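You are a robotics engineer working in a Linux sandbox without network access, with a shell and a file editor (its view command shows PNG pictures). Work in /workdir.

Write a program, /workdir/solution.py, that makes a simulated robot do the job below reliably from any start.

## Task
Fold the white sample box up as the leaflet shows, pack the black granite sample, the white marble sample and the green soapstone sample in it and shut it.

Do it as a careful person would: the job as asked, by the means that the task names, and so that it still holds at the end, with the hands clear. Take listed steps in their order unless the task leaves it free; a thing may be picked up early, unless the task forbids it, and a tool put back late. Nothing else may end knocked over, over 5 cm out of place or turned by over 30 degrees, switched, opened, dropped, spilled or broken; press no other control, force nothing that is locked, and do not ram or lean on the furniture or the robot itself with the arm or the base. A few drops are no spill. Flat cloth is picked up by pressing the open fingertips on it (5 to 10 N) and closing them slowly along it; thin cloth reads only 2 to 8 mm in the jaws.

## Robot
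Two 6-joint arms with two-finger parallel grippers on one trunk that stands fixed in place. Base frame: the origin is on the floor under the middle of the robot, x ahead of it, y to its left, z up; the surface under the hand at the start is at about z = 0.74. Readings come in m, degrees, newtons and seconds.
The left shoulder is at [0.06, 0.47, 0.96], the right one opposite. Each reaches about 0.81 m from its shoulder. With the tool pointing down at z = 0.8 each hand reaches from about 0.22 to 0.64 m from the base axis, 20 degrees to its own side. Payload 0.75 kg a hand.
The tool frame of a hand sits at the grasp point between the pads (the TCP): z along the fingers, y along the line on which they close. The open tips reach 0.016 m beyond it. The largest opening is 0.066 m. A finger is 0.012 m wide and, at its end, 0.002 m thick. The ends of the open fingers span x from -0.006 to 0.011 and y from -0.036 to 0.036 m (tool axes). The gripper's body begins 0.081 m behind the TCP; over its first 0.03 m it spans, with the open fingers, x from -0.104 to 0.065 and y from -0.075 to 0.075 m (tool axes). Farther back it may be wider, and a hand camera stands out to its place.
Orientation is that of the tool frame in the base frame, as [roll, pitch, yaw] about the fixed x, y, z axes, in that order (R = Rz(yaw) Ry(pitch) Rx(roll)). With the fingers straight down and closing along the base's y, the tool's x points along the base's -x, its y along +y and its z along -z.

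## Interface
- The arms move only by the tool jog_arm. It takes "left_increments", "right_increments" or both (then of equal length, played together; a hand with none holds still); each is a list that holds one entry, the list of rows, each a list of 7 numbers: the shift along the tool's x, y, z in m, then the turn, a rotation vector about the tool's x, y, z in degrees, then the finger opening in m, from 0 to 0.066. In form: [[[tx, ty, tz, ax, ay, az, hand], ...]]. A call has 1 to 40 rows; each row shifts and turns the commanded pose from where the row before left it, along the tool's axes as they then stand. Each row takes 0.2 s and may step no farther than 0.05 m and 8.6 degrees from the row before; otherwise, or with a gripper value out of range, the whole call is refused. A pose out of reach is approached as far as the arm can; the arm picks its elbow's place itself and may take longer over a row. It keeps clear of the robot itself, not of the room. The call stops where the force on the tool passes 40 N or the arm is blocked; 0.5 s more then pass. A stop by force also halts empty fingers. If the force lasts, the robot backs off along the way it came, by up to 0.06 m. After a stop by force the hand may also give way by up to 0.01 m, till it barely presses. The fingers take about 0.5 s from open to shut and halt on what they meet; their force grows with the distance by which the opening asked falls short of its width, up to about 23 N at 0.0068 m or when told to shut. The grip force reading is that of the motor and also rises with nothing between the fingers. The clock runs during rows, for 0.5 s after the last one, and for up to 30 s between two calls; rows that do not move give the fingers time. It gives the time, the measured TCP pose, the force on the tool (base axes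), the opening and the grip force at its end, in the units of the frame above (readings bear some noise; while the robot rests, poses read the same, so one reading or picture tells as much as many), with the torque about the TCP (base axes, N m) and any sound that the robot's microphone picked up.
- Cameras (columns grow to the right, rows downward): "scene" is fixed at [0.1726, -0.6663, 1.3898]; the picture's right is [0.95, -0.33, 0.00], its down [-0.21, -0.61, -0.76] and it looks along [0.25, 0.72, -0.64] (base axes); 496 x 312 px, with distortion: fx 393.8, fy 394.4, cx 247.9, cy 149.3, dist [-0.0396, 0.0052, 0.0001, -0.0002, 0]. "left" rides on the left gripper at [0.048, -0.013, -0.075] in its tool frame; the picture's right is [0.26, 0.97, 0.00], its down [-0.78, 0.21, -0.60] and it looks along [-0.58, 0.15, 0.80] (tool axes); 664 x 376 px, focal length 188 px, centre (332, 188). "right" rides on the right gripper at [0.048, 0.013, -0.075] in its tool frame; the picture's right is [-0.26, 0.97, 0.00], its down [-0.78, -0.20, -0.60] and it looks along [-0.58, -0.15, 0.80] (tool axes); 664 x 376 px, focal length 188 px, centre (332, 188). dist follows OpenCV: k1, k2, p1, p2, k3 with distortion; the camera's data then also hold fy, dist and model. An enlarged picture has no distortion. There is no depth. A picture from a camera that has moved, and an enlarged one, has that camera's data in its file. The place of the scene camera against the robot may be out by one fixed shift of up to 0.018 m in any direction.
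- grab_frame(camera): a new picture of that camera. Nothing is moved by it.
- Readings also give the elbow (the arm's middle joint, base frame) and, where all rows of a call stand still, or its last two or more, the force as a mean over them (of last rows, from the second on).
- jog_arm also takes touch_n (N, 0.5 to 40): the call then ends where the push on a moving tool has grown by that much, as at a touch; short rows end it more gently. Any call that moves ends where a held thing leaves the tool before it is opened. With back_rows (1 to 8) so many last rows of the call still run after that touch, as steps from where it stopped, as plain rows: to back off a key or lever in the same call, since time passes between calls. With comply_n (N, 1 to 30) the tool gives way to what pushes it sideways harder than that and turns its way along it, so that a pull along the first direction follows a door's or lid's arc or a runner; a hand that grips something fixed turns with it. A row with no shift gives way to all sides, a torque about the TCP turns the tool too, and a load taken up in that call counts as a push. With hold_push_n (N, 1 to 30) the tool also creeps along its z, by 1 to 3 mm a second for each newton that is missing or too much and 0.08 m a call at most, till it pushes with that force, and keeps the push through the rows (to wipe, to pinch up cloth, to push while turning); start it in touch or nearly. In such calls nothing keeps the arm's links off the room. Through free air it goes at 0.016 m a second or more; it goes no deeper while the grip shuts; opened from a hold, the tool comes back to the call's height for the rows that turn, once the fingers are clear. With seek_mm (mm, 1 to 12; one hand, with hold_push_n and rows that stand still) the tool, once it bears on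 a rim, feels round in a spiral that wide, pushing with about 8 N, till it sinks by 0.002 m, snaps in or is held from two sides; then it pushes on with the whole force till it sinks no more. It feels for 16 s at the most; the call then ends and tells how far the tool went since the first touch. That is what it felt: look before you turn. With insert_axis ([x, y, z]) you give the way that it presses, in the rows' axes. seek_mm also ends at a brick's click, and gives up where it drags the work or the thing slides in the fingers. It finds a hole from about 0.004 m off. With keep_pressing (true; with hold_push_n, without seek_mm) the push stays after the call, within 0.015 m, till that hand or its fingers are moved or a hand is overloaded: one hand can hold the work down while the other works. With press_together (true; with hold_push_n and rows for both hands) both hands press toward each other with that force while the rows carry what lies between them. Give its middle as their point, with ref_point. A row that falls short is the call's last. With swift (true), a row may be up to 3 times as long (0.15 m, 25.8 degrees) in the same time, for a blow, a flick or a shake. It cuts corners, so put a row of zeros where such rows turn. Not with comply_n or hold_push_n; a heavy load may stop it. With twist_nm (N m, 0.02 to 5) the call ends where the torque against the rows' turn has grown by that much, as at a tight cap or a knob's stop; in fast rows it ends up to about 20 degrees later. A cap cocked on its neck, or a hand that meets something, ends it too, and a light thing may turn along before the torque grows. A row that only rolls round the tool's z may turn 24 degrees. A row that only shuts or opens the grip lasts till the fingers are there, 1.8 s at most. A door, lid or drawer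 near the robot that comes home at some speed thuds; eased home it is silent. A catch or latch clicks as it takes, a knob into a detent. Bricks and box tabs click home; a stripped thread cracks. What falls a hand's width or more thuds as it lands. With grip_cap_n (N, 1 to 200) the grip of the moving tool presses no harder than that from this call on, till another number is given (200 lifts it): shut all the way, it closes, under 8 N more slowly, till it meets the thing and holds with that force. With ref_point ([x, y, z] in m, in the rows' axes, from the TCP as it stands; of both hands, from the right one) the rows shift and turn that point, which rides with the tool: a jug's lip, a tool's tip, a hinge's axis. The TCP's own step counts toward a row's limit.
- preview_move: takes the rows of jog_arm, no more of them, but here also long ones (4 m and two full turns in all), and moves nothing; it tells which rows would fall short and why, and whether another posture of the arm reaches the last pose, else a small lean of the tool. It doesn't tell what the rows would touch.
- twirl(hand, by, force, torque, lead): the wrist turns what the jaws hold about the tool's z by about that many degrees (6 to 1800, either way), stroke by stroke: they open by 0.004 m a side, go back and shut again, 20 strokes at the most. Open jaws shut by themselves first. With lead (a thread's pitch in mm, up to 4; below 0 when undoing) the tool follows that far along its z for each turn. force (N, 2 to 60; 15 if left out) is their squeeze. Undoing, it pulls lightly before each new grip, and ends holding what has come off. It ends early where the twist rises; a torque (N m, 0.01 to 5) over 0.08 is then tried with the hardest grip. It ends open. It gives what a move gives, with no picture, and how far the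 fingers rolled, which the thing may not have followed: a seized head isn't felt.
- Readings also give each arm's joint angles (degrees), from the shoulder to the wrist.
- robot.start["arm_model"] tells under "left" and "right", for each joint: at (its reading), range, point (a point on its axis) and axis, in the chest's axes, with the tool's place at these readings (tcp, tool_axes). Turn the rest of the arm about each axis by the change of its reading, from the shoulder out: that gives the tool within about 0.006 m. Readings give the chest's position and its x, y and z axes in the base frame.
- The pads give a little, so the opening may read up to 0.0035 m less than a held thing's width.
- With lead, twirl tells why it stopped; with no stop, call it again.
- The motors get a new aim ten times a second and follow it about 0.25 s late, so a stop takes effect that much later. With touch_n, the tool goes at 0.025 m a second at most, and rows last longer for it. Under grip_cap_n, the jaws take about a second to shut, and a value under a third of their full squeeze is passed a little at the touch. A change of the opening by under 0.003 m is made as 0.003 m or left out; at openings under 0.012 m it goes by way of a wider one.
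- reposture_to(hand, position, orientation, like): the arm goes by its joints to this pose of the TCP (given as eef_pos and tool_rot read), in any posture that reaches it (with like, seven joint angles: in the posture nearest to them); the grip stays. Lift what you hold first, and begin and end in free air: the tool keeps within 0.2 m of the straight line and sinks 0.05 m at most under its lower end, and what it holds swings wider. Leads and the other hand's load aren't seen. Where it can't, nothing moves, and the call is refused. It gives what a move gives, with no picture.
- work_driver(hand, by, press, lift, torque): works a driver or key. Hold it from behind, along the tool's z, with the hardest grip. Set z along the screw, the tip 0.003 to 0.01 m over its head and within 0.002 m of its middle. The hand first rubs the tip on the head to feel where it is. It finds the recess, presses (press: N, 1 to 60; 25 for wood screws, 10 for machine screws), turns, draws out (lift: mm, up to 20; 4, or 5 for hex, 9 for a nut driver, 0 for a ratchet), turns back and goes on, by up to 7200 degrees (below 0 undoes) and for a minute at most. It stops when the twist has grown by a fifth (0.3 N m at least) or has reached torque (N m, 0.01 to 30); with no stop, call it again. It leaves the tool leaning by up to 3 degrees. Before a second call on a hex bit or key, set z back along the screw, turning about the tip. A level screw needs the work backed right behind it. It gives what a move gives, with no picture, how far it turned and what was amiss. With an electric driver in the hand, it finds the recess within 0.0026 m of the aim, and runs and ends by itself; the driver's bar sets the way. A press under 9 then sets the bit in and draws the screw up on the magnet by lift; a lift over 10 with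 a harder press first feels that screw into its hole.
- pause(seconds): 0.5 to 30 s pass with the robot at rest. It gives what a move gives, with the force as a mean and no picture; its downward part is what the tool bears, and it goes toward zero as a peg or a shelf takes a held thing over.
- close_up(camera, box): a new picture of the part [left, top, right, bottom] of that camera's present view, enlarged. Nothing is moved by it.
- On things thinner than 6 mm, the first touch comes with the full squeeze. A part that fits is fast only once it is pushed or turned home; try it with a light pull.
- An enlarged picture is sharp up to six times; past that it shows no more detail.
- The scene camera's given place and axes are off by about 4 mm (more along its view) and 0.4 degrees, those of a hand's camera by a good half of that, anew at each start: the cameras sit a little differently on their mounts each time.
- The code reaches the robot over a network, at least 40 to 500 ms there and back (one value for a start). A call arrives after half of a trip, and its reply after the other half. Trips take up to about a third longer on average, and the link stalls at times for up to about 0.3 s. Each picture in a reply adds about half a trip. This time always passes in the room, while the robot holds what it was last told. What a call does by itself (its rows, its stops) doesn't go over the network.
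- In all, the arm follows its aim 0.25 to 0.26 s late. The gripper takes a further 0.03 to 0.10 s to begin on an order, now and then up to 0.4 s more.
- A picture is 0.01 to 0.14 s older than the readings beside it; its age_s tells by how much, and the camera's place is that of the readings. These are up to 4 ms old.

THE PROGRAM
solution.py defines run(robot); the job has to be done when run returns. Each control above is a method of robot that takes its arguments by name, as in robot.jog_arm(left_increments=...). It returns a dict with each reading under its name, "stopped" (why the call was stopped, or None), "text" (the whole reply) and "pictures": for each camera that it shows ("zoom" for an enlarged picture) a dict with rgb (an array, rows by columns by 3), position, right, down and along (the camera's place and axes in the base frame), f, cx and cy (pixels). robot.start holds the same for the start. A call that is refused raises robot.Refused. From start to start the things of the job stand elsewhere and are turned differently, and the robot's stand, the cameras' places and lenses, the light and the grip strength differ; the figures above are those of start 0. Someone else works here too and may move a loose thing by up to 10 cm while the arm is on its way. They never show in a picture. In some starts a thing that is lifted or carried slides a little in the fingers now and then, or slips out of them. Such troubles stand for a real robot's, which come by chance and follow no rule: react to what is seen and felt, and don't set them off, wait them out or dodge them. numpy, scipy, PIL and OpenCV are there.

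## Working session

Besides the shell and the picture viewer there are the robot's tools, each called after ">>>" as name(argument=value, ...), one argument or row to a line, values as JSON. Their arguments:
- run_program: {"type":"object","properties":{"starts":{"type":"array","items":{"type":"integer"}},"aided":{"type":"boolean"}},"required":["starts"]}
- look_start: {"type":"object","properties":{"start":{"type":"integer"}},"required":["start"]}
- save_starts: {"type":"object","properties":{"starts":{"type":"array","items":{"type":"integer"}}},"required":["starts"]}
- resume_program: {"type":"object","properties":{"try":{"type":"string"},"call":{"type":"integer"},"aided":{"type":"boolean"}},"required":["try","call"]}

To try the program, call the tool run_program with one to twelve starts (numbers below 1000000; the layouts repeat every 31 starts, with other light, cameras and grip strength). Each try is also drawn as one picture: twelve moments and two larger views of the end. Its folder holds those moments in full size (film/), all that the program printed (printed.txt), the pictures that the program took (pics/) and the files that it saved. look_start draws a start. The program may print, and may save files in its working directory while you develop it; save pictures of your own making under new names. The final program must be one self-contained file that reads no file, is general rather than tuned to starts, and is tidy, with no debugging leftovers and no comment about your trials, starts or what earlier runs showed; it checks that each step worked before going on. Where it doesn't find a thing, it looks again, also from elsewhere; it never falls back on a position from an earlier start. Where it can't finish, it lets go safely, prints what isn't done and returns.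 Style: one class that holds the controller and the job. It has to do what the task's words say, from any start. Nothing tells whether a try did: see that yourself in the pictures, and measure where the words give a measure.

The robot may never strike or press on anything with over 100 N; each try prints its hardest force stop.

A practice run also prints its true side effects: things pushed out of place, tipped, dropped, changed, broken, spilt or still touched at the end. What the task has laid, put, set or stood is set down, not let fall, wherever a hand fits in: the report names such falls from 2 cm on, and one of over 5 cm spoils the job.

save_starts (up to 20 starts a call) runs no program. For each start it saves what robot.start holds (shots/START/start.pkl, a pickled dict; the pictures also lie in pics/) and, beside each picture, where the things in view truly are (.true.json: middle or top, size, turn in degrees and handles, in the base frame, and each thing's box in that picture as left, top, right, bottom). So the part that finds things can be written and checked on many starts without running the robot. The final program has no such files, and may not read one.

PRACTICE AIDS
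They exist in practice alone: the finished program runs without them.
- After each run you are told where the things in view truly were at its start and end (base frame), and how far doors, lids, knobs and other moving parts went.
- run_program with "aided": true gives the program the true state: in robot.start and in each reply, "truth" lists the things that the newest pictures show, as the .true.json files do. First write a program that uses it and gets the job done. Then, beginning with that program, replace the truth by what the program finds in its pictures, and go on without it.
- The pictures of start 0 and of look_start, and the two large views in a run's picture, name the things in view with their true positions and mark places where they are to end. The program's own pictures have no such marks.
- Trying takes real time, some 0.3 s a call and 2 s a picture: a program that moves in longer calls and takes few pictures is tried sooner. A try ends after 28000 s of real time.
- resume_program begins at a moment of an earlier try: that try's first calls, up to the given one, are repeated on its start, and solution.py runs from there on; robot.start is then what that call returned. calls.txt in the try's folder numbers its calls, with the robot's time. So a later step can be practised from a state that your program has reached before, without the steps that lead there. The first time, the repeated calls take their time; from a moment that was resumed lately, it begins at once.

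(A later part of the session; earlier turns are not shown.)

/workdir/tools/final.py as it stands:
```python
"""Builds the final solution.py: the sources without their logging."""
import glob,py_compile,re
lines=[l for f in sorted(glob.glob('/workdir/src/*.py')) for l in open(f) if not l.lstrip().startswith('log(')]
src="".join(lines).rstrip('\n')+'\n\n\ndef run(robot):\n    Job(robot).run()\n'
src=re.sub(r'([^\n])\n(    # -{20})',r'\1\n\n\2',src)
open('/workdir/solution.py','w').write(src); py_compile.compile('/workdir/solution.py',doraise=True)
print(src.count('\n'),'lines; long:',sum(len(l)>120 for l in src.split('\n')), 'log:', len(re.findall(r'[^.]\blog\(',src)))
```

```bash
cd /workdir; cat tools/sum.sh; for s in 124 125 126 128 129 130 133 135 136 137 138 144; do echo "== $s"; cat runs/065_start$s/printed.txt | tail -3 | cut -c1-200; tail -1 runs/065_start$s/calls.txt | cut -c1-100; done
```

```text
#!/bin/bash
# sum.sh RUN_START [from] [to]: tasks, stops, failed looks and fixes
r=$1; d=/workdir/runs/$(printf %03d ${r%_*})_start${r#*_}
awk -v a=${2:-0} -v b=${3:-99999} '$1+0>0{n=$1+0; t=$2} n>=a&&n<=b{ if($1=="=="){printf "%s %s %s\n",n,t,$0} else if($1=="seen"){split($2,p,"/"); if(p[1]<0.72*p[2]||$0~/: -?([89]|[0-9][0-9]+)[,}]/)print} else if($1=="station"){ s=$0; gsub(/[][]/," ",s); split(s,q," "); if(q[2]!=q[5])print} else if($0~/!!|FIX|END|stone err/)print}' $d/log.txt | sed -E "s/^([0-9]+) t[0-9]+ [a-zA-Z_<>]+:[0-9]+ /\1 /; s/ \(the readings.*//; s/stopped in row [0-9]+ \(([a-z]+) hand\): the/\1/; s/on the tool passed its limit //; s/  */ /g; s/'//g" | cut -c1-170 | awk '/ == /{sub(/ == (fold )?the /," "); printf "%s%s;", (p?" ":""), $0; p=1; next} {if(p)print ""; p=0; print} END{if(p)print ""}'
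== 124
The box is folded, packed and shut.
448 1144.0 s grab_frame
== 125
The box is folded, packed and shut.
537 1248.8 s grab_frame
== 126
The box is folded, packed and shut.
514 1164.8 s grab_frame
== 128
The box is folded, packed and shut.
503 1206.8 s grab_frame
== 129
The box is folded, packed and shut.
502 1255.2 s grab_frame
== 130
The box is folded, packed and shut.
458 1240.7 s grab_frame
== 133
The box is folded, packed and shut.
491 1301.3 s grab_frame
== 135
The box is folded, packed and shut.
437 1037.8 s grab_frame
== 136
The box is folded, packed and shut.
460 1112.7 s grab_frame
== 137
The box is folded, packed and shut.
484 1132.0 s grab_frame
== 138
The box is folded, packed and shut.
553 1271.8 s grab_frame
== 144
The box is folded, packed and shut.
511 1215.7 s grab_frame
```

```bash
cd /workdir; python3 tools/wrap.py; python3 tools/final.py; sed -n 1,420p solution.py
```

```text
2385 lines; long: 0 log: 0
"""Folds a roll-end mailer box from its flat blank, packs three stone samples in it and shuts it."""

import collections
import contextlib
import itertools

import cv2
import numpy as np
from scipy.ndimage import uniform_filter
from scipy.spatial import ConvexHull
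from scipy.spatial.transform import Rotation

MM = 0.001
DEG = np.pi / 180
TABLE = 0.74
CARD = 3 * MM
STONE = np.array([75, 50, 18]) * MM
STONE_WEIGHT = 1.8
STONES = {"black": "black granite sample", "white": "white marble sample", "green": "green soapstone sample"}
LEAFLET, LEAFLET_SLOPE = np.array([0.42, 0.297]), 63 * DEG
HANDS = ("left", "right")
OTHER = {"left": "right", "right": "left"}
EX, EY, EZ = np.eye(3)
DOWN = np.diag([-1.0, 1.0, -1.0])

# The arms: links, joint stiffness (N m / rad) and the half width of each joint's friction band.
MIRROR = {"left": -1.0, "right": 1.0}
UPPER_ARM, UPPER_ARM_BEND, FOREARM, WRIST_TO_TCP = 0.30585, 11.23 * DEG, 0.3, 0.1998
JOINTS = [0, 1, 3, 4, 5, 6]
STIFFNESS = np.array([72.0, 280.0, 230.0, 52.0, 52.0, 22.0])
FRICTION_BAND = np.array([0.3, 0.7, 0.45, 0.2, 0.15, 0.3]) * DEG
OPEN = 0.066
TIP = np.array([4.5, 0.0, 16.0]) * MM
MOUNT = {"left": ([47.7, -12.65, -75.0], [-31.16, -24.0, 72.44]),
         "right": ([47.7, 12.65, -75.0], [-25.68, -33.39, 100.79])}

# The shape of a hand in its tool frame, in mm: blocks by their corners, and a finger by its
# half width and its thickness at several distances from its end. The robot's own body is a slab,
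# and walls may stand at the ends of the table.
HAND_BLOCKS = (((-20, -75, -106), (30, 75, -76)), ((30, -34, -95), (65, 34, -69)),
               ((-106, -22, -145), (-20, 22, -97)), ((-32, -36, -220), (36, 36, -100)))
FINGER = ((0, 5, 2), (20, 12, 10), (40, 19, 19), (58, 28, 25), (74, 30, 25))
BODY_FRONT, BODY_TOP, TABLE_END = 0.185, 0.87, 0.63

# The blank in mm, lying flat: x along the box, y toward the lid. R is the side at +x, L the side at -x.
# Each panel: parent, a point of its crease, the crease's axis, its outline and which edges of that are not cut.
PANELS = {
    "base": (None, (0, 0), (1, 0), [(-111.5, -71.5), (111.5, -71.5), (111.5, 71.5), (-111.5, 71.5)], (0, 1, 2, 3)),
    "front": ("base", (0, -71.5), (-1, 0),
              [(-111.5, -71.5), (111.5, -71.5), (113, -76), (113, -116.5), (-113, -116.5), (-113, -76)], (0, 3)),
    "top": ("front", (0, -116.5), (-1, 0),
            [(-108.6, -116.5), (108.6, -116.5), (108.6, -123.4), (-108.6, -123.4)], (0, 2)),
    "inner": ("top", (0, -123.4), (-1, 0),
              [(-108.6, -123.4), (108.6, -123.4), (106, -166.5), (79, -166.5), (77, -169.5), (46, -169.5),
               (44, -166.5), (-44, -166.5), (-46, -169.5), (-77, -169.5), (-79, -166.5), (-106, -166.5)], (0,)),
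    "back": ("base", (0, 71.5), (1, 0), [(-111.5, 71.5), (111.5, 71.5), (111.5, 116.6), (-111.5, 116.6)], (0, 2)),
    "lid": ("back", (0, 116.6), (1, 0),
            [(-107.3, 116.6), (107.3, 116.6), (107.3, 249.8), (-107.3, 249.8)], (0, 1, 2, 3)),
    "flap": ("lid", (0, 249.8), (1, 0), [(-102.3, 249.8), (102.3, 249.8), (90.8, 286.3), (-90.8, 286.3)], (0,)),
}
for _end, _s in (("R", 1), ("L", -1)):
    for _name, _parent, _pivot, _axis, _outline, _uncut in (
            ("side", "base", (111.5, 0), (0, -_s),
             [(111.5, 68.2), (111.5, -68.2), (156.6, -68.2), (156.6, 68.2)], (0, 1, 3)),
            ("front ear", "side" + _end, (135, -68.2), (-1, 0),
             [(114.9, -68.2), (154.8, -68.2), (154.8, -105.5), (144.8, -126), (114.9, -126)], (0,)),
            ("back ear", "side" + _end, (135, 68.2), (1, 0),
             [(114.9, 68.2), (154.8, 68.2), (154.8, 100.5), (145, 119.5), (114.9, 119.5)], (0,)),
            ("wing", "lid", (107.3, 183), (0, -_s),
             [(107.3, 242.7), (107.3, 122.5), (114.5, 124), (120.3, 128), (127, 135), (135, 147), (143.7, 163),
              (143.7, 228)], (0,))):
        PANELS[_name + _end] = (_parent, (_s * _pivot[0], _pivot[1]), _axis,
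                                [(_s * x, y) for x, y in _outline], _uncut)
NAMES = list(PANELS)
SIDES, WINGS = ("sideL", "sideR"), ("wingL", "wingR")
FRONT_EARS, BACK_EARS = ("front earR", "front earL"), ("back earL", "back earR")
WIDTH = {name: width * MM for name, width in (("sideR", 45.1), ("sideL", 45.1), ("front", 45.0), ("inner", 43.1),
                                              ("wingR", 36.4), ("wingL", 36.4), ("flap", 36.5))}
ALONG = {"sideR": (0, 25, -25, 50, -50), "sideL": (0, 25, -25, 50, -50), "inner": (0, 22, -22, 92, -92),
         "wingR": (12, 32, -8), "wingL": (-12, -32, 8), "flap": (0, 35, -35, 70, -70)}
KIND = {name: name.rstrip("LR") for name in NAMES}
FOLD_RANGE = {"side": (0, 125), "front ear": (-80, 150), "back ear": (-80, 150), "front": (0, 95), "top": (0, 100),
              "inner": (0, 115), "back": (0, 95), "lid": (0, 105), "wing": (0, 130), "flap": (0, 130)}
LOCKED = {"front": 89.5, "top": 82, "inner": 97, **dict.fromkeys(SIDES + FRONT_EARS, 89.5)}
UNBENT, HALF_BENT = dict(front=47, top=4, inner=10), dict(front=50, top=40, inner=15)
SPRUNG, TUCKED = dict(front=50, top=52, inner=52), dict(front=89.5)
PINCH_PUSH, PINCH_BIAS, PINCH_GRIP = 23.0, 6.0, 15.0
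OVERBEND = {"side": 169, "wing": 174, "flap": 135, "front ear": 158, "back ear": 146, "held ear": 178}
HOOK_DEPTH, HOOK_PUSH = 11 * MM, 5.0

# Strokes: the force that holds the card down, the roll and opening of a hooking hand, and a clearance that is ample.
HOLD_DOWN, HOOK_ROLL, HOOK_GAP, AMPLE = 22.0, -6.0, 0.045, 8 * MM
TUCK_ROLL, SLIDING_GRIP = 4.0, 17.0
DRAG_LEAD = np.array([15 * MM, 15 * MM, 6 * DEG])
LID_AJAR, LID_LEVER = 67.0, 62 * MM
BERTHS, CARRY = (-62, 0, 62), 70 * MM
MOST_TRIES = 6
BENEFIT = 800     # square millimetres of card that the likeliest outcome of a stroke is credited with

# Where the estimated quantities lie in the state vector.
ARM_AT = {"left": 0, "right": 15}     # six joint offsets, camera shift, camera turn, shift of the stand
SHAKE_AT, BOX_AT, FOLD_AT = 30, 36, 39
STATE_SIZE = FOLD_AT + len(NAMES)

Route = collections.namedtuple("Route", "cost length room stops poses")


class Trouble(Exception):
    """A step cannot be done as things stand."""


class Upset(Trouble):
    """A stroke went wrong, but may be tried again after a new look."""


class Slip(Upset):
    """A move was stopped because what lay between the fingers has left them."""


def turn(vector):
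    """The rotation matrix of a rotation vector."""
    return cv2.Rodrigues(np.array(vector, float))[0]


def turn_vector(matrix):
    """The rotation vector of a rotation matrix."""
    return Rotation.from_matrix(matrix).as_rotvec()


def frame(axes=np.eye(3), origin=(0, 0, 0)):
    """The 4 x 4 pose with these axes and this origin."""
    pose = np.eye(4)
    pose[:3, :3], pose[:3, 3] = axes, origin
    return pose


def raised(poses, height):
    """Poses moved straight up."""
    poses = np.array(poses)
    poses[..., 2, 3] += height
    return poses


def carry(pose, points):
    """Points given in a frame, in that frame's parent."""
    return np.asarray(points) @ pose[:3, :3].T + pose[:3, 3]


def unit(vector):
    return np.asarray(vector, float) / (np.linalg.norm(vector, axis=-1, keepdims=True) + 1e-12)


def between(a, b, share):
    """The pose a share of the way from a to b."""
    return frame(a[:3, :3] @ turn(share * turn_vector(a[:3, :3].T @ b[:3, :3])),
                 a[:3, 3] + share * (b[:3, 3] - a[:3, 3]))


def cuboid(low, high):
    """The corners of a block."""
    return np.array(list(itertools.product(*zip(low, high))), float)


def thinned(points, size):
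    """One of the points in each cell of a grid."""
    return points[np.unique(np.round(points / size), axis=0, return_index=True)[1]]


def flat_frame(x, y, yaw, z=TABLE):
    """An upright frame at a place on the table."""
    return frame(turn(EZ * yaw), (x, y, z))


def climb(score, start, steps, halvings):
    """A pattern search for the nearest summit of a function: its place and its height."""
    best, top = np.array(start, float), score(start)
    for scale in 0.5 ** np.arange(halvings + 1):
        moved = True
        while moved:
            moved = False
            for step in scale * np.vstack([np.diag(steps), -np.diag(steps)]):
                value = score(best + step)
                if value > top:
                    best, top, moved = best + step, value, True
    return best, top


def sample(image, pixels, border=cv2.BORDER_REPLICATE):
    """An image's values at pixels that need not be whole."""
    return cv2.remap(image, pixels[..., 0].astype("f4"), pixels[..., 1].astype("f4"), cv2.INTER_LINEAR,
                     borderMode=border)


class Job:
    """The controller of both arms, the estimate of the box, and the steps of the job."""

    def __init__(self, robot):
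        self.robot = robot
        start = robot.start
        self.shoulder = {h: np.array(start["arm_model"][h]["point"][1]) + start["chest position"] for h in HANDS}
        self.limits = np.array(start["arm_model"]["left"]["range"])[JOINTS] * DEG
        self.state = np.zeros(STATE_SIZE)
        arm = [1.5 * DEG] * 6 + [3 * MM] * 3 + [0.3 * DEG] * 3 + [1 * MM] * 3
        self.cov = np.diag(np.square(2 * arm + [0] * (STATE_SIZE - SHAKE_AT)))
        self.joints, self.reply, self.clicks = {}, None, 0
        self.note(start)
        self.command = {h: self.read_pose(start, h) for h in HANDS}
        self.gap = {h: OPEN for h in HANDS}
        self.heading = {h: np.zeros(6) for h in HANDS}
        self.goal = {h: self.joints[h].copy() for h in HANDS}
        self.load = {h: np.zeros(6) for h in HANDS}
        self.band = {h: np.c_[np.zeros(6), FRICTION_BAND] for h in HANDS}
        self.band_cov = {h: np.array([np.diag([(0.4 * DEG) ** 2, (0.4 * w) ** 2]) for w in FRICTION_BAND])
                         for h in HANDS}
        self.seen_at = {h: self.joints[h].copy() for h in HANDS}
        self.edges, self.skin, self.corners = self.model_edges(), self.model_skin(), self.model_corners()
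        corners = self.hand_corners(OPEN)
        corners = corners[corners[:, 2] < -0.02]
        self.hull = corners[ConvexHull(corners).vertices]
        self.wood = {h: self.wood_tint(start["pictures"][h]) for h in HANDS}
        self.blind = {h: self.finger_mask(self.prepare(h, start["pictures"][h])) for h in HANDS}
        self.leaflet, self.stones, self.packed = None, {}, {}
        self.holding, self.first_x, self.cramped = None, None, []
        self.dice, self.whim = np.random.default_rng(0), 0.0

    # ---------------------------------------------------------------- the arms

    def chain(self, hand, q):
        """The tool's pose at these joint angles, with a point on each joint's axis and the axis."""
        s = MIRROR[hand]
        waist = turn(EZ * s * q[0])
        fore = waist @ turn(EY * (q[1] + q[2] - np.pi / 2))
        rolled = fore @ turn(EX * s * q[3])
        last = rolled @ turn(EY * q[4]) @ turn(EX * s * q[5])
        shoulder = self.shoulder[hand]
        elbow = shoulder + UPPER_ARM * (waist @ turn(EY * (q[1] + UPPER_ARM_BEND)))[:, 2]
        wrist = elbow + FOREARM * fore[:, 0]
        pose = frame(np.c_[-last[:, 2], last[:, 1], last[:, 0]], wrist + WRIST_TO_TCP * last[:, 0])
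        return (pose, np.array([shoulder, shoulder, elbow, wrist, wrist, wrist]),
                np.array([s * EZ, waist[:, 1], waist[:, 1], s * fore[:, 0], rolled[:, 1], s * last[:, 0]]))

    def solve(self, hand, poses):
        """The joint angles of one or many tool poses, and by how much they keep inside the joints' ranges."""
        s = MIRROR[hand]
        wrist = poses[..., :3, 3] - WRIST_TO_TCP * poses[..., :3, 2] - self.shoulder[hand]
        azimuth = np.arctan2(wrist[..., 1], wrist[..., 0])
        out, up = np.hypot(wrist[..., 0], wrist[..., 1]), wrist[..., 2]
        span = np.hypot(out, up)
        rise = np.arctan2(up, out)
        at_shoulder = np.arccos(np.clip((span ** 2 + UPPER_ARM ** 2 - FOREARM ** 2) / (2 * span * UPPER_ARM), -1, 1))
        at_wrist = np.arccos(np.clip((span ** 2 + FOREARM ** 2 - UPPER_ARM ** 2) / (2 * span * FOREARM), -1, 1))
        lean, dip = np.pi / 2 - rise - at_shoulder - UPPER_ARM_BEND, at_wrist - rise
        ca, sa, cd, sd = np.cos(azimuth), np.sin(azimuth), np.cos(dip), np.sin(dip)
        fore = np.stack([np.stack([ca * cd, sa * cd, -sd], -1), np.stack([-sa, ca, 0 * ca], -1),
                         np.stack([ca * sd, sa * sd, cd], -1)], -2)
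        m = fore @ poses[..., :3, :3]
        q = np.stack([s * azimuth, lean, dip - lean + np.pi / 2, s * np.arctan2(m[..., 1, 2], -m[..., 2, 2]),
                      np.arccos(np.clip(m[..., 0, 2], -1, 1)), s * np.arctan2(m[..., 0, 1], -m[..., 0, 0])], -1)
        room = np.minimum(q - self.limits[:, 0], self.limits[:, 1] - q).min(-1)
        return q, np.minimum(room, np.minimum(at_shoulder + at_wrist - 12 * DEG, q[..., 4] - 12 * DEG))

    @staticmethod
    def read_pose(reply, hand):
        return frame(Rotation.from_euler("xyz", reply[hand + "_tool_rot"], degrees=True).as_matrix(),
                     reply[hand + "_eef_pos"])

    def note(self, reply):
        """Takes over the readings of a reply and counts the clicks that it tells of."""
        self.reply = reply
        self.clicks += reply.get("text", "").partition("heard:")[2].partition("\n")[0].count("click")
        for hand in HANDS:
            self.joints[hand] = self.solve(hand, self.read_pose(reply, hand))[0]

    def true_chain(self, hand, q=None):
        """As chain, for the joint readings q, corrected by what the pictures have shown."""
        own = self.state[ARM_AT[hand]:]
        pose, points, axes = self.chain(hand, (self.joints[hand] if q is None else q) + own[:6])
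        pose[:3, 3] += own[12:15]
        return pose, points + own[12:15], axes

    def tool(self, hand):
        """The true pose of a hand's tool, as far as it is known."""
        return self.true_chain(hand)[0]

    def readings_for(self, hand, poses):
        """The joint readings at which the tool truly has these poses, and the room left in the joints."""
        own = self.state[ARM_AT[hand]:]
        shifted = np.array(poses)
        shifted[..., :3, 3] -= own[12:15]
        q, room = self.solve(hand, shifted)
        return q - own[:6], room

    def tip_height(self, hand):
        return carry(self.tool(hand), TIP)[2] - TABLE

    def force(self, hand):
        return np.array(self.reply[hand + "_wrist_force"])

    def opening(self, hand):
        return self.reply[hand + "_finger_gap"]

    def grips(self, hand):
        return self.opening(hand) > 0.5 * MM and self.reply[hand + "_grip_force"] > 3

    def waypoints(self, hand, poses, step, push=None, gap=None, at=TIP):
        """Joint goals, joint loads and openings, one per row, along true poses; the last rows are short.

        push (a force) and gap are given once, or once for each pose.
        """
        pushes = np.broadcast_to(np.zeros(3) if push is None else push, (len(poses), 3))
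        gaps = np.broadcast_to(self.gap[hand] if gap is None else gap, len(poses))
        here, path, along = self.true_chain(hand, self.goal[hand])[0], [], []
        for k, pose in enumerate(poses):
            swing = np.linalg.norm(turn_vector(here[:3, :3].T @ pose[:3, :3]))
            length = max(np.linalg.norm(pose[:3, 3] - here[:3, 3]), swing * min(0.22, step / (2.5 * DEG)))
            count = int(np.ceil(max(length / step, swing / (6.5 * DEG), 1e-3)))
            shares = list(np.arange(1, count + 1) / count)
            if k == len(poses) - 1 and length / count > 6 * MM:
                shares[-1:] = [1 - 0.4 / count, 1 - 0.1 / count, 1]
            path += [between(here, pose, share) for share in shares]
            along += [k - 1 + share for share in shares]
            here = pose
        q, room = self.readings_for(hand, np.array(path))
        q = np.unwrap(np.vstack([self.goal[hand], q]), axis=0)
        within = q.clip(*self.limits.T)
        if max(-room.min(), np.abs(q - within).max()) > 8 * DEG or np.abs(np.diff(q, axis=0)).max() > 60 * DEG:
            raise Upset(f"the {hand} hand cannot reach along its way")
        keys, points = np.arange(len(poses)), []
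        for angles, place in zip(within[1:], along):
            pose, centres, axes = self.chain(hand, angles)
            force = [np.interp(place, keys, column) for column in pushes.T]
            points.append((angles, np.cross(axes, carry(pose, at) - centres) @ force / STIFFNESS,
                           np.interp(place, keys, gaps), np.array(force)))
        return points

    def rows_for(self, hand, points):
        """Rows that lead each joint by its friction band and load, so that it arrives at its goal."""
        rows, last = [], np.where(self.load[hand] == 0, self.joints[hand], self.goal[hand])
        for q, load, gap, *_ in points:
            moved = np.abs(q - last) > 0.04 * DEG
            self.heading[hand] = np.where(moved, np.sign(q - last), self.heading[hand])
            last = np.where(moved, q, last)
            lead = self.band[hand][:, 0] + self.heading[hand] * self.band[hand][:, 1]
            wanted = np.clip(q + lead + load, self.limits[:, 0] + DEG, self.limits[:, 1] - DEG)
            pose, before = self.chain(hand, wanted)[0], self.command[hand]
            count = int(np.ceil(max(np.linalg.norm(pose[:3, 3] - before[:3, 3]) / 0.048, 1e-3,
                                    np.linalg.norm(turn_vector(before[:3, :3].T @ pose[:3, :3])) / (8.4 * DEG))))
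            for k in range(count):
                after = between(before, pose, (k + 1) / count)
                step = np.linalg.inv(self.command[hand]) @ after
                rows.append([*map(float, step[:3, 3]), *map(float, turn_vector(step[:3, :3]) / DEG), float(gap)])
                self.command[hand] = after
            self.goal[hand], self.load[hand], self.gap[hand] = q, load, gap
        return rows

    def play(self, rows, **options):
        """Sends rows for one or both hands. If they are cut short, the commands start afresh from the readings."""
        length = max(len(r) for r in rows.values())
        rows = {h: r + [[0.0] * 6 + r[-1][6:]] * (length - len(r)) for h, r in rows.items()}
        for first in range(0, length, 40):
            reply = self.robot.jog_arm(**{h + "_increments": [r[first:first + 40]] for h, r in rows.items()},
                                       **options)
            self.note(reply)
            if reply["stopped"] or "out of reach" in reply["text"]:
                for hand in HANDS if reply["stopped"] else rows:
                    self.command[hand], self.goal[hand] = self.read_pose(reply, hand), self.joints[hand].copy()
                    self.load[hand] = np.zeros(6)
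                raise (Slip if "left the tool" in reply["text"] else Upset)("a move was stopped")

    def learn_friction(self, hand, before):
        """After a move through free air: how far each moving joint came to rest behind its command."""
        trail = self.solve(hand, self.command[hand])[0] - self.joints[hand]
        travel = self.joints[hand] - before
        for j in range(6):
            cov = self.band_cov[hand][j]
            cov[0, 0] += (0.004 * np.linalg.norm(travel[1:5])) ** 2 + (0.03 * DEG) ** 2
            if travel[j] * self.heading[hand][j] > 0.15 * DEG:
                row = np.array([1.0, self.heading[hand][j]])
                gain = cov @ row / (row @ cov @ row + (0.15 * DEG) ** 2)
                self.band[hand][j] += gain * np.clip(trail[j] - row @ self.band[hand][j], -DEG, DEG)
                self.band[hand][j, 1] = max(self.band[hand][j, 1], 0.0)
                cov -= np.outer(gain, row @ cov)

    def move(self, hand, poses, step=0.03, gap=None, push=None, free=False, at=TIP, **options):
        """Takes the tool along true poses. push is a force for the tips to exert; free says that nothing is touched."""
        self.move_both({hand: poses}, step, {hand: gap}, {hand: push}, free, at, **options)

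    def move_both(self, paths, step=0.03, gaps=None, pushes=None, free=False, at=TIP, **options):
        """As move, for one or both hands, with the arguments given by hand."""
        before = dict(self.joints)
        points = {h: self.waypoints(h, np.reshape(p, (-1, 4, 4)), step, (pushes or {}).get(h), (gaps or {}).get(h), at)
                  for h, p in paths.items()}
        rows = {hand: self.rows_for(hand, points[hand]) for hand in paths}
        self.play(rows, **options)
        for hand in paths if free else ():
            self.learn_friction(hand, before[hand])

    def sweep_through(self, hand, poses, pushes, step, gaps=None, at=TIP):
        """Takes the tool along a stroke, and lets the soft arm catch up every few poses."""
        for k in range(0, len(poses), 3):
            self.move(hand, poses[k:k + 3], step, None if gaps is None else gaps[k:k + 3], pushes[k:k + 3], at=at)

    def miss(self, hand, pose):
        """From where the tips would be in this pose to where they are."""
        return carry(self.tool(hand), TIP) - carry(pose, TIP)

    def settle(self, hand, pose, within=1 * MM):
        """Brings the tips exactly to a pose in free air."""
        for _ in range(3):
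            if np.linalg.norm(self.miss(hand, pose)) < within:
                break
            self.move(hand, pose, 0.006, free=True)

    def set_gap(self, hand, gap, **options):
        """Moves the fingers alone."""
        self.gap[hand] = gap
        self.play({hand: [[0.0] * 6 + [float(gap)]]}, **options)

    # ---------------------------------------------------------------- the model of the box
```

>>> run_program(
  starts=[170,171,172,173,174,176,177,178,179,180,181,185],
)

```text
start 170: the program ran to its end; ended at 1184 s after 494 calls; force stops 3, the hardest at 40 N; side effects: none; picture: runs/066_start170/film.png
truly, at the start (base frame, m): white sample box middle [0.426, 0.088, 0.741], turned -168.0 degrees; black granite sample middle [0.504, 0.406, 0.749], turned -175.0 degrees; white sample box inside top [0.426, 0.087, 0.743], turned -168.0 degrees; white marble sample middle [0.539, 0.273, 0.749], turned 96.0 degrees; green soapstone sample middle [0.402, -0.325, 0.749], turned -14.0 degrees; white sample box right back ear middle [0.314, -0.031, 0.741], turned to 0.0 degrees (shut 90.0, open 0.0); white sample box inner wall middle [0.396, 0.231, 0.741], turned to 0.0 degrees (shut 90.0, open 0.0); white sample box right lid wing middle [0.343, -0.119, 0.741], turned to 0.0 degrees (shut 90.0, open 0.0); white sample box wall top middle [0.401, 0.206, 0.741], turned to -0.0 degrees (shut 90.0, open 0.0); white sample box back wall middle [0.445, -0.004, 0.741], turned to -0.0 degrees (shut 90.0, open 0.0); white sample box right side middle [0.295, 0.061, 0.741], turned to 0.0 degrees (shut 90.0, open 0.0); white sample box lid middle [0.464, -0.091, 0.741], turned to -0.0 degrees (shut 90.0, open 0.0); white sample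 box front wall middle [0.407, 0.181, 0.741], turned to -0.0 degrees (shut 90.0, open 0.0); white sample box left front ear middle [0.537, 0.211, 0.741], turned to -0.0 degrees (shut 90.0, open 0.0); white sample box lid flap middle [0.481, -0.174, 0.741], turned to 0.0 degrees (shut 90.0, open 0.0); white sample box right front ear middle [0.275, 0.155, 0.741], turned to -0.0 degrees (shut 90.0, open 0.0)
truly, at the end (base frame, m): white sample box inside top [0.402, 0.047, 0.743], turned -174.0 degrees; white sample box wall top middle [0.394, 0.117, 0.787], turned to 89.3 degrees (shut 90.0, open 0.0); white sample box front wall middle [0.394, 0.12, 0.764], turned to 89.3 degrees (shut 90.0, open 0.0); white sample box lid flap middle [0.395, 0.109, 0.763], turned to 84.7 degrees (shut 90.0, open 0.0); white sample box lid middle [0.402, 0.042, 0.784], turned to 94.9 degrees (shut 90.0, open 0.0); white sample box right side middle [0.291, 0.036, 0.764], turned to 89.6 degrees (shut 90.0, open 0.0); white sample box right lid wing middle [0.299, 0.032, 0.767], turned to 99.1 degrees (shut 90.0, open 0.0); white sample box back wall middle [0.41, -0.023, 0.764], turned to 87.4 degrees (shut 90.0, open 0.0); white sample box left side middle [0.513, 0.061, 0.764], turned to 89.6 degrees (shut 90.0, open 0.0)
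truly, parts that move: white sample box right back ear turns from 90 (shut) to 0 (open) degrees: 0 at the start, -38.1 to 172 on the way, 89.4 at the end; white sample box inner wall turns from 90 (shut) to 0 (open) degrees: 0 at the start, -0.1 to 110.1 on the way, 89.8 at the end; white sample box right lid wing turns from 90 (shut) to 0 (open) degrees: 0 at the start, 0 to 172 on the way, 99.1 at the end; white sample box wall top turns from 90 (shut) to 0 (open) degrees: -0 at the start, -0 to 96.5 on the way, 89.3 at the end; white sample box back wall turns from 90 (shut) to 0 (open) degrees: -0 at the start, -0.4 to 90.7 on the way, 87.4 at the end; white sample box right side turns from 90 (shut) to 0 (open) degrees: 0 at the start, 0 to 148.2 on the way, 89.6 at the end; white sample box lid turns from 90 (shut) to 0 (open) degrees: -0 at the start, -1.6 to 94.9 on the way, 94.9 at the end; white sample box front wall turns from 90 (shut) to 0 (open) degrees: -0 at the start, -0.1 to 90.6 on the way, 89.3 at the end
The box is folded, packed and shut.

start 171: the program ran to its end; ended at 996 s after 427 calls; force stops 1, the hardest at 40 N; side effects: none; picture: runs/066_start171/film.png
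truly, at the start (base frame, m): white sample box middle [0.394, 0.033, 0.741], turned -159.0 degrees; black granite sample middle [0.345, 0.404, 0.749], turned 104.0 degrees; white sample box inside top [0.394, 0.031, 0.743], turned -159.0 degrees; white marble sample middle [0.469, 0.374, 0.749], turned -72.0 degrees; white sample box right back ear middle [0.302, -0.102, 0.741], turned to 0.0 degrees (shut 90.0, open 0.0); white sample box right lid wing middle [0.344, -0.185, 0.741], turned to 0.0 degrees (shut 90.0, open 0.0); white sample box back wall middle [0.427, -0.056, 0.741], turned to -0.0 degrees (shut 90.0, open 0.0); white sample box right side middle [0.268, -0.015, 0.741], turned to 0.0 degrees (shut 90.0, open 0.0); white sample box lid middle [0.459, -0.139, 0.741], turned to -0.0 degrees (shut 90.0, open 0.0); white sample box inner wall middle [0.342, 0.169, 0.741], turned to 0.0 degrees (shut 90.0, open 0.0); white sample box wall top middle [0.351, 0.145, 0.741], turned to -0.0 degrees (shut 90.0, open 0.0); white sample box left front ear middle [0.485, 0.17, 0.741], turned to -0.0 degrees (shut 90.0, open 0.0); white sample box front wall middle [0.36, 0.121, 0.741], turned to -0.0 degrees (shut 90.0, open 0.0); white sample box lid flap middle [0.489, -0.218, 0.741], turned to 0.0 degrees (shut 90.0, open 0.0); white sample box right front ear middle [0.234, 0.076, 0.741], turned to -0.0 degrees (shut 90.0, open 0.0); white sample box left back ear middle [0.552, -0.008, 0.741], turned to 0.0 degrees (shut 90.0, open 0.0)
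truly, at the end (base frame, m): white sample box inside top [0.409, -0.043, 0.743], turned -179.0 degrees; white sample box back wall middle [0.41, -0.114, 0.764], turned to 87.6 degrees (shut 90.0, open 0.0); white sample box lid middle [0.409, -0.048, 0.783], turned to 95.3 degrees (shut 90.0, open 0.0); white sample box right side middle [0.298, -0.042, 0.764], turned to 89.8 degrees (shut 90.0, open 0.0); white sample box wall top middle [0.409, 0.028, 0.787], turned to 87.7 degrees (shut 90.0, open 0.0); white sample box front wall middle [0.409, 0.031, 0.764], turned to 89.3 degrees (shut 90.0, open 0.0); white sample box inner wall middle [0.409, 0.024, 0.765], turned to 91.4 degrees (shut 90.0, open 0.0); white sample box lid flap middle [0.409, 0.019, 0.762], turned to 84.3 degrees (shut 90.0, open 0.0); white sample box left side middle [0.521, -0.04, 0.764], turned to 89.7 degrees (shut 90.0, open 0.0)
truly, parts that move: white sample box right back ear turns from 90 (shut) to 0 (open) degrees: 0 at the start, -70.9 to 172 on the way, 91.1 at the end; white sample box right lid wing turns from 90 (shut) to 0 (open) degrees: 0 at the start, 0 to 172 on the way, 99.8 at the end; white sample box back wall turns from 90 (shut) to 0 (open) degrees: -0 at the start, -0.5 to 90.7 on the way, 87.6 at the end; white sample box right side turns from 90 (shut) to 0 (open) degrees: 0 at the start, 0 to 157.5 on the way, 89.8 at the end; white sample box lid turns from 90 (shut) to 0 (open) degrees: -0 at the start, -2 to 95.3 on the way, 95.3 at the end; white sample box inner wall turns from 90 (shut) to 0 (open) degrees: 0 at the start, 0 to 110.5 on the way, 91.4 at the end; white sample box wall top turns from 90 (shut) to 0 (open) degrees: -0 at the start, -0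 to 97.5 on the way, 87.7 at the end; white sample box left front ear turns from 90 (shut) to 0 (open) degrees: -0 at the start, -76.8 to 160.5 on the way, 89.6 at the end
The box is folded, packed and shut.

start 172: the program ran to its end; ended at 1298 s after 557 calls; force stops 4, the hardest at 40 N; side effects: none; picture: runs/066_start172/film.png
truly, at the start (base frame, m): white sample box middle [0.405, 0.047, 0.741], turned 157.0 degrees; black granite sample middle [0.562, 0.27, 0.749], turned 145.0 degrees; white sample box inside top [0.404, 0.045, 0.743], turned 157.0 degrees; white marble sample middle [0.573, 0.407, 0.749], turned -57.0 degrees; green soapstone sample middle [0.431, -0.325, 0.749], turned -50.0 degrees; white sample box back wall middle [0.368, -0.04, 0.741], turned to -0.0 degrees (shut 90.0, open 0.0); white sample box lid middle [0.333, -0.122, 0.741], turned to -0.0 degrees (shut 90.0, open 0.0); white sample box right back ear middle [0.245, 0.013, 0.741], turned to 0.0 degrees (shut 90.0, open 0.0); white sample box right lid wing middle [0.218, -0.076, 0.741], turned to 0.0 degrees (shut 90.0, open 0.0); white sample box left back ear middle [0.492, -0.092, 0.741], turned to 0.0 degrees (shut 90.0, open 0.0); white sample box lid flap middle [0.3, -0.199, 0.741], turned to 0.0 degrees (shut 90.0, open 0.0); white sample box left lid wing middle [0.446, -0.173, 0.741], turned to 0.0 degrees (shut 90.0, open 0.0); white sample box right side middle [0.282, 0.1, 0.741], turned to 0.0 degrees (shut 90.0, open 0.0); white sample box left side middle [0.529, -0.006, 0.741], turned to 0.0 degrees (shut 90.0, open 0.0); white sample box front wall middle [0.442, 0.134, 0.741], turned to -0.0 degrees (shut 90.0, open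 0.0); white sample box inner wall middle [0.462, 0.181, 0.741], turned to 0.0 degrees (shut 90.0, open 0.0)
truly, at the end (base frame, m): white sample box inside top [0.403, 0.054, 0.743], turned -179.0 degrees; white sample box wall top middle [0.402, 0.124, 0.787], turned to 89.9 degrees (shut 90.0, open 0.0); white sample box front wall middle [0.402, 0.127, 0.764], turned to 89.3 degrees (shut 90.0, open 0.0); white sample box inner wall middle [0.402, 0.12, 0.764], turned to 89.2 degrees (shut 90.0, open 0.0); white sample box lid middle [0.403, 0.048, 0.786], turned to 93.2 degrees (shut 90.0, open 0.0); white sample box right lid wing middle [0.299, 0.049, 0.769], turned to 99.0 degrees (shut 90.0, open 0.0); white sample box right side middle [0.291, 0.054, 0.764], turned to 89.2 degrees (shut 90.0, open 0.0); white sample box right back ear middle [0.318, -0.015, 0.764], turned to 89.3 degrees (shut 90.0, open 0.0); white sample box back wall middle [0.404, -0.017, 0.764], turned to 87.3 degrees (shut 90.0, open 0.0); white sample box left side middle [0.515, 0.057, 0.764], turned to 89.2 degrees (shut 90.0, open 0.0)
truly, parts that move: white sample box back wall turns from 90 (shut) to 0 (open) degrees: -0 at the start, -0.1 to 90.7 on the way, 87.3 at the end; white sample box lid turns from 90 (shut) to 0 (open) degrees: -0 at the start, -1.6 to 93.2 on the way, 93.2 at the end; white sample box right back ear turns from 90 (shut) to 0 (open) degrees: 0 at the start, -30.6 to 172 on the way, 89.3 at the end; white sample box right lid wing turns from 90 (shut) to 0 (open) degrees: 0 at the start, 0 to 172 on the way, 99 at the end; white sample box left back ear turns from 90 (shut) to 0 (open) degrees: 0 at the start, -76.9 to 172 on the way, 89.3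 at the end; white sample box lid flap turns from 90 (shut) to 0 (open) degrees: 0 at the start, 0 to 126.4 on the way, 86.3 at the end; white sample box left lid wing turns from 90 (shut) to 0 (open) degrees: 0 at the start, 0 to 172 on the way, 98.8 at the end; white sample box right side turns from 90 (shut) to 0 (open) degrees: 0 at the start, 0 to 145.2 on the way, 89.2 at the end
The box is folded, packed and shut.

start 173: the program ran to its end; ended at 1266 s after 459 calls; force stops 1, the hardest at 40 N; side effects: none; picture: runs/066_start173/film.png
truly, at the start (base frame, m): white sample box middle [0.396, 0.019, 0.741], turned -171.0 degrees; black granite sample middle [0.347, 0.387, 0.749], turned -31.0 degrees; white sample box inside top [0.397, 0.017, 0.743], turned -171.0 degrees; white marble sample middle [0.459, 0.362, 0.749], turned -65.0 degrees; green soapstone sample middle [0.306, -0.311, 0.749], turned 130.0 degrees; white sample box back wall middle [0.411, -0.074, 0.741], turned to -0.0 degrees (shut 90.0, open 0.0); white sample box right back ear middle [0.278, -0.094, 0.741], turned to 0.0 degrees (shut 90.0, open 0.0); white sample box right side middle [0.264, -0.002, 0.741], turned to 0.0 degrees (shut 90.0, open 0.0); white sample box lid middle [0.425, -0.162, 0.741], turned to -0.0 degrees (shut 90.0, open 0.0); white sample box right lid wing middle [0.303, -0.184, 0.741], turned to 0.0 degrees (shut 90.0, open 0.0); white sample box front wall middle [0.382, 0.112, 0.741], turned to -0.0 degrees (shut 90.0, open 0.0); white sample box right front ear middle [0.249, 0.094, 0.741], turned to -0.0 degrees (shut 90.0, open 0.0); white sample box inner wall middle [0.374, 0.163, 0.741], turned to 0.0 degrees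 (shut 90.0, open 0.0); white sample box wall top middle [0.378, 0.138, 0.741], turned to -0.0 degrees (shut 90.0, open 0.0); white sample box left back ear middle [0.543, -0.053, 0.741], turned to 0.0 degrees (shut 90.0, open 0.0); white sample box left side middle [0.529, 0.039, 0.741], turned to 0.0 degrees (shut 90.0, open 0.0)
truly, at the end (base frame, m): white sample box inside top [0.403, 0.05, 0.743], turned -173.0 degrees; white sample box wall top middle [0.395, 0.119, 0.787], turned to 89.3 degrees (shut 90.0, open 0.0); white sample box front wall middle [0.394, 0.123, 0.764], turned to 89.3 degrees (shut 90.0, open 0.0); white sample box lid flap middle [0.396, 0.111, 0.762], turned to 84.2 degrees (shut 90.0, open 0.0); white sample box lid middle [0.404, 0.044, 0.783], turned to 95.4 degrees (shut 90.0, open 0.0); white sample box right side middle [0.292, 0.038, 0.764], turned to 89.7 degrees (shut 90.0, open 0.0); white sample box right lid wing middle [0.3, 0.034, 0.766], turned to 100.1 degrees (shut 90.0, open 0.0); white sample box back wall middle [0.411, -0.021, 0.764], turned to 87.4 degrees (shut 90.0, open 0.0); white sample box left side middle [0.514, 0.064, 0.764], turned to 89.7 degrees (shut 90.0, open 0.0)
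truly, parts that move: white sample box back wall turns from 90 (shut) to 0 (open) degrees: -0 at the start, -0.5 to 90.8 on the way, 87.4 at the end; white sample box right back ear turns from 90 (shut) to 0 (open) degrees: 0 at the start, -78.9 to 172 on the way, 89.4 at the end; white sample box right side turns from 90 (shut) to 0 (open) degrees: 0 at the start, 0 to 161 on the way, 89.7 at the end; white sample box lid turns from 90 (shut) to 0 (open) degrees: -0 at the start, -1.5 to 95.4 on the way, 95.4 at the end; white sample box right lid wing turns from 90 (shut) to 0 (open) degrees: 0 at the start, 0 to 172 on the way, 100.1 at the end; white sample box front wall turns from 90 (shut) to 0 (open) degrees: -0 at the start, -0.1 to 92.1 on the way, 89.3 at the end; white sample box right front ear turns from 90 (shut) to 0 (open) degrees: -0 at the start, -78.9 to 171.9 on the way, 89.6 at the end; white sample box inner wall turns from 90 (shut) to 0 (open) degrees: 0 at the start, -0.1 to 111 on the way, 89.8 at the end
The box is folded, packed and shut.

start 174: the program ran to its end; ended at 1395 s after 557 calls; force stops 4, the hardest at 40 N; side effects: none; picture: runs/066_start174/film.png
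truly, at the start (base frame, m): white sample box middle [0.368, 0.119, 0.741], turned 159.0 degrees; black granite sample middle [0.442, 0.441, 0.749], turned -4.0 degrees; white sample box inside top [0.368, 0.117, 0.743], turned 159.0 degrees; white marble sample middle [0.642, 0.346, 0.749], turned -14.0 degrees; green soapstone sample middle [0.324, -0.306, 0.749], turned -70.0 degrees; white sample box lid middle [0.304, -0.053, 0.741], turned to -0.0 degrees (shut 90.0, open 0.0); white sample box back wall middle [0.335, 0.031, 0.741], turned to -0.0 degrees (shut 90.0, open 0.0); white sample box left lid wing middle [0.419, -0.099, 0.741], turned to 0.0 degrees (shut 90.0, open 0.0); white sample box lid flap middle [0.274, -0.132, 0.741], turned to 0.0 degrees (shut 90.0, open 0.0); white sample box left back ear middle [0.461, -0.016, 0.741], turned to 0.0 degrees (shut 90.0, open 0.0); white sample box right lid wing middle [0.187, -0.012, 0.741], turned to 0.0 degrees (shut 90.0, open 0.0); white sample box left side middle [0.494, 0.071, 0.741], turned to 0.0 degrees (shut 90.0, open 0.0); white sample box right back ear middle [0.21, 0.078, 0.741], turned to 0.0 degrees (shut 90.0, open 0.0); white sample box inner wall middle [0.42, 0.255, 0.741], turned to -0.0 degrees (shut 90.0, open 0.0); white sample box wall top middle [0.411, 0.231, 0.741], turned to -0.0 degrees (shut 90.0, open 0.0); white sample box front wall middle [0.402, 0.207, 0.741], turned to -0.0 degrees (shut 90.0, open 0.0)
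truly, at the end (base frame, m): white sample box inside top [0.402, 0.05, 0.743], turned 180.0 degrees; white sample box wall top middle [0.402, 0.12, 0.787], turned to 90.0 degrees (shut 90.0, open 0.0); white sample box front wall middle [0.402, 0.124, 0.764], turned to 89.3 degrees (shut 90.0, open 0.0); white sample box inner wall middle [0.402, 0.116, 0.764], turned to 89.1 degrees (shut 90.0, open 0.0); white sample box lid flap middle [0.402, 0.112, 0.768], turned to 86.9 degrees (shut 90.0, open 0.0); white sample box right lid wing middle [0.298, 0.048, 0.77], turned to 99.9 degrees (shut 90.0, open 0.0); white sample box right side middle [0.29, 0.052, 0.764], turned to 89.5 degrees (shut 90.0, open 0.0); white sample box lid middle [0.402, 0.045, 0.787], turned to 92.6 degrees (shut 90.0, open 0.0); white sample box back wall middle [0.402, -0.021, 0.764], turned to 87.3 degrees (shut 90.0, open 0.0); white sample box left side middle [0.514, 0.051, 0.764], turned to 89.5 degrees (shut 90.0, open 0.0)
truly, parts that move: white sample box lid turns from 90 (shut) to 0 (open) degrees: -0 at the start, -1.7 to 92.8 on the way, 92.6 at the end; white sample box back wall turns from 90 (shut) to 0 (open) degrees: -0 at the start, -0.2 to 90.6 on the way, 87.3 at the end; white sample box left lid wing turns from 90 (shut) to 0 (open) degrees: 0 at the start, 0 to 172 on the way, 99.7 at the end; white sample box lid flap turns from 90 (shut) to 0 (open) degrees: 0 at the start, 0 to 129.9 on the way, 86.9 at the end; white sample box left back ear turns from 90 (shut) to 0 (open) degrees: 0 at the start, -77.6 to 172 on the way, 89.9 at the end; white sample box right lid wing turns from 90 (shut) to 0 (open) degrees: 0 at the start, 0 to 172 on the way, 99.9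 at the end; white sample box left side turns from 90 (shut) to 0 (open) degrees: 0 at the start, 0 to 160.5 on the way, 89.5 at the end; white sample box right back ear turns from 90 (shut) to 0 (open) degrees: 0 at the start, -35.9 to 172 on the way, 89.9 at the end
The box is folded, packed and shut.

start 176: the program ran to its end; ended at 1165 s after 504 calls; force stops 2, the hardest at 40 N; side effects: none; picture: runs/066_start176/film.png
truly, at the start (base frame, m): white sample box middle [0.358, 0.124, 0.741], turned 151.0 degrees; black granite sample middle [0.479, 0.426, 0.749], turned -177.0 degrees; white sample box inside top [0.357, 0.122, 0.743], turned 151.0 degrees; white marble sample middle [0.345, 0.388, 0.749], turned -84.0 degrees; green soapstone sample middle [0.463, -0.277, 0.749], turned 31.0 degrees; white sample box back wall middle [0.313, 0.041, 0.741], turned to -0.0 degrees (shut 90.0, open 0.0); white sample box lid middle [0.271, -0.037, 0.741], turned to -0.0 degrees (shut 90.0, open 0.0); white sample box right front ear middle [0.287, 0.273, 0.741], turned to -0.0 degrees (shut 90.0, open 0.0); white sample box right lid wing middle [0.161, 0.019, 0.741], turned to 0.0 degrees (shut 90.0, open 0.0); white sample box right back ear middle [0.196, 0.105, 0.741], turned to 0.0 degrees (shut 90.0, open 0.0); white sample box lid flap middle [0.23, -0.112, 0.741], turned to 0.0 degrees (shut 90.0, open 0.0); white sample box left lid wing middle [0.378, -0.099, 0.741], turned to 0.0 degrees (shut 90.0, open 0.0); white sample box left back ear middle [0.431, -0.023, 0.741], turned to 0.0 degrees (shut 90.0, open 0.0); white sample box inner wall middle [0.428, 0.251, 0.741], turned to -0.0 degrees (shut 90.0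, open 0.0); white sample box wall top middle [0.416, 0.229, 0.741], turned to -0.0 degrees (shut 90.0, open 0.0); white sample box front wall middle [0.403, 0.206, 0.741], turned to -0.0 degrees (shut 90.0, open 0.0)
truly, at the end (base frame, m): white sample box middle [0.357, 0.052, 0.741], turned -159.0 degrees; white sample box inside top [0.358, 0.05, 0.743], turned -159.0 degrees; white sample box wall top middle [0.333, 0.116, 0.787], turned to 88.7 degrees (shut 90.0, open 0.0); white sample box front wall middle [0.332, 0.119, 0.764], turned to 89.3 degrees (shut 90.0, open 0.0); white sample box lid flap middle [0.335, 0.109, 0.762], turned to 86.7 degrees (shut 90.0, open 0.0); white sample box lid middle [0.359, 0.047, 0.783], turned to 93.4 degrees (shut 90.0, open 0.0); white sample box left side middle [0.462, 0.092, 0.764], turned to 89.5 degrees (shut 90.0, open 0.0); white sample box back wall middle [0.383, -0.015, 0.764], turned to 89.5 degrees (shut 90.0, open 0.0); white sample box right side middle [0.253, 0.012, 0.764], turned to 89.5 degrees (shut 90.0, open 0.0)
truly, parts that move: white sample box back wall turns from 90 (shut) to 0 (open) degrees: -0 at the start, -0.6 to 90.7 on the way, 89.5 at the end; white sample box lid turns from 90 (shut) to 0 (open) degrees: -0 at the start, -1.5 to 93.4 on the way, 93.4 at the end; white sample box right front ear turns from 90 (shut) to 0 (open) degrees: -0 at the start, -45.6 to 166.4 on the way, 89.6 at the end; white sample box right lid wing turns from 90 (shut) to 0 (open) degrees: 0 at the start, 0 to 172 on the way, 99.7 at the end; white sample box right back ear turns from 90 (shut) to 0 (open) degrees: 0 at the start, -45.5 to 172 on the way, 89.5 at the end; white sample box lid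 flap turns from 90 (shut) to 0 (open) degrees: 0 at the start, 0 to 123 on the way, 86.7 at the end; white sample box left lid wing turns from 90 (shut) to 0 (open) degrees: 0 at the start, 0 to 172 on the way, 99 at the end; white sample box left back ear turns from 90 (shut) to 0 (open) degrees: 0 at the start, -78.7 to 172 on the way, 89.5 at the end
The box is folded, packed and shut.

start 177: the program ran to its end; ended at 1127 s after 437 calls; force stops 0; side effects: none; picture: runs/066_start177/film.png
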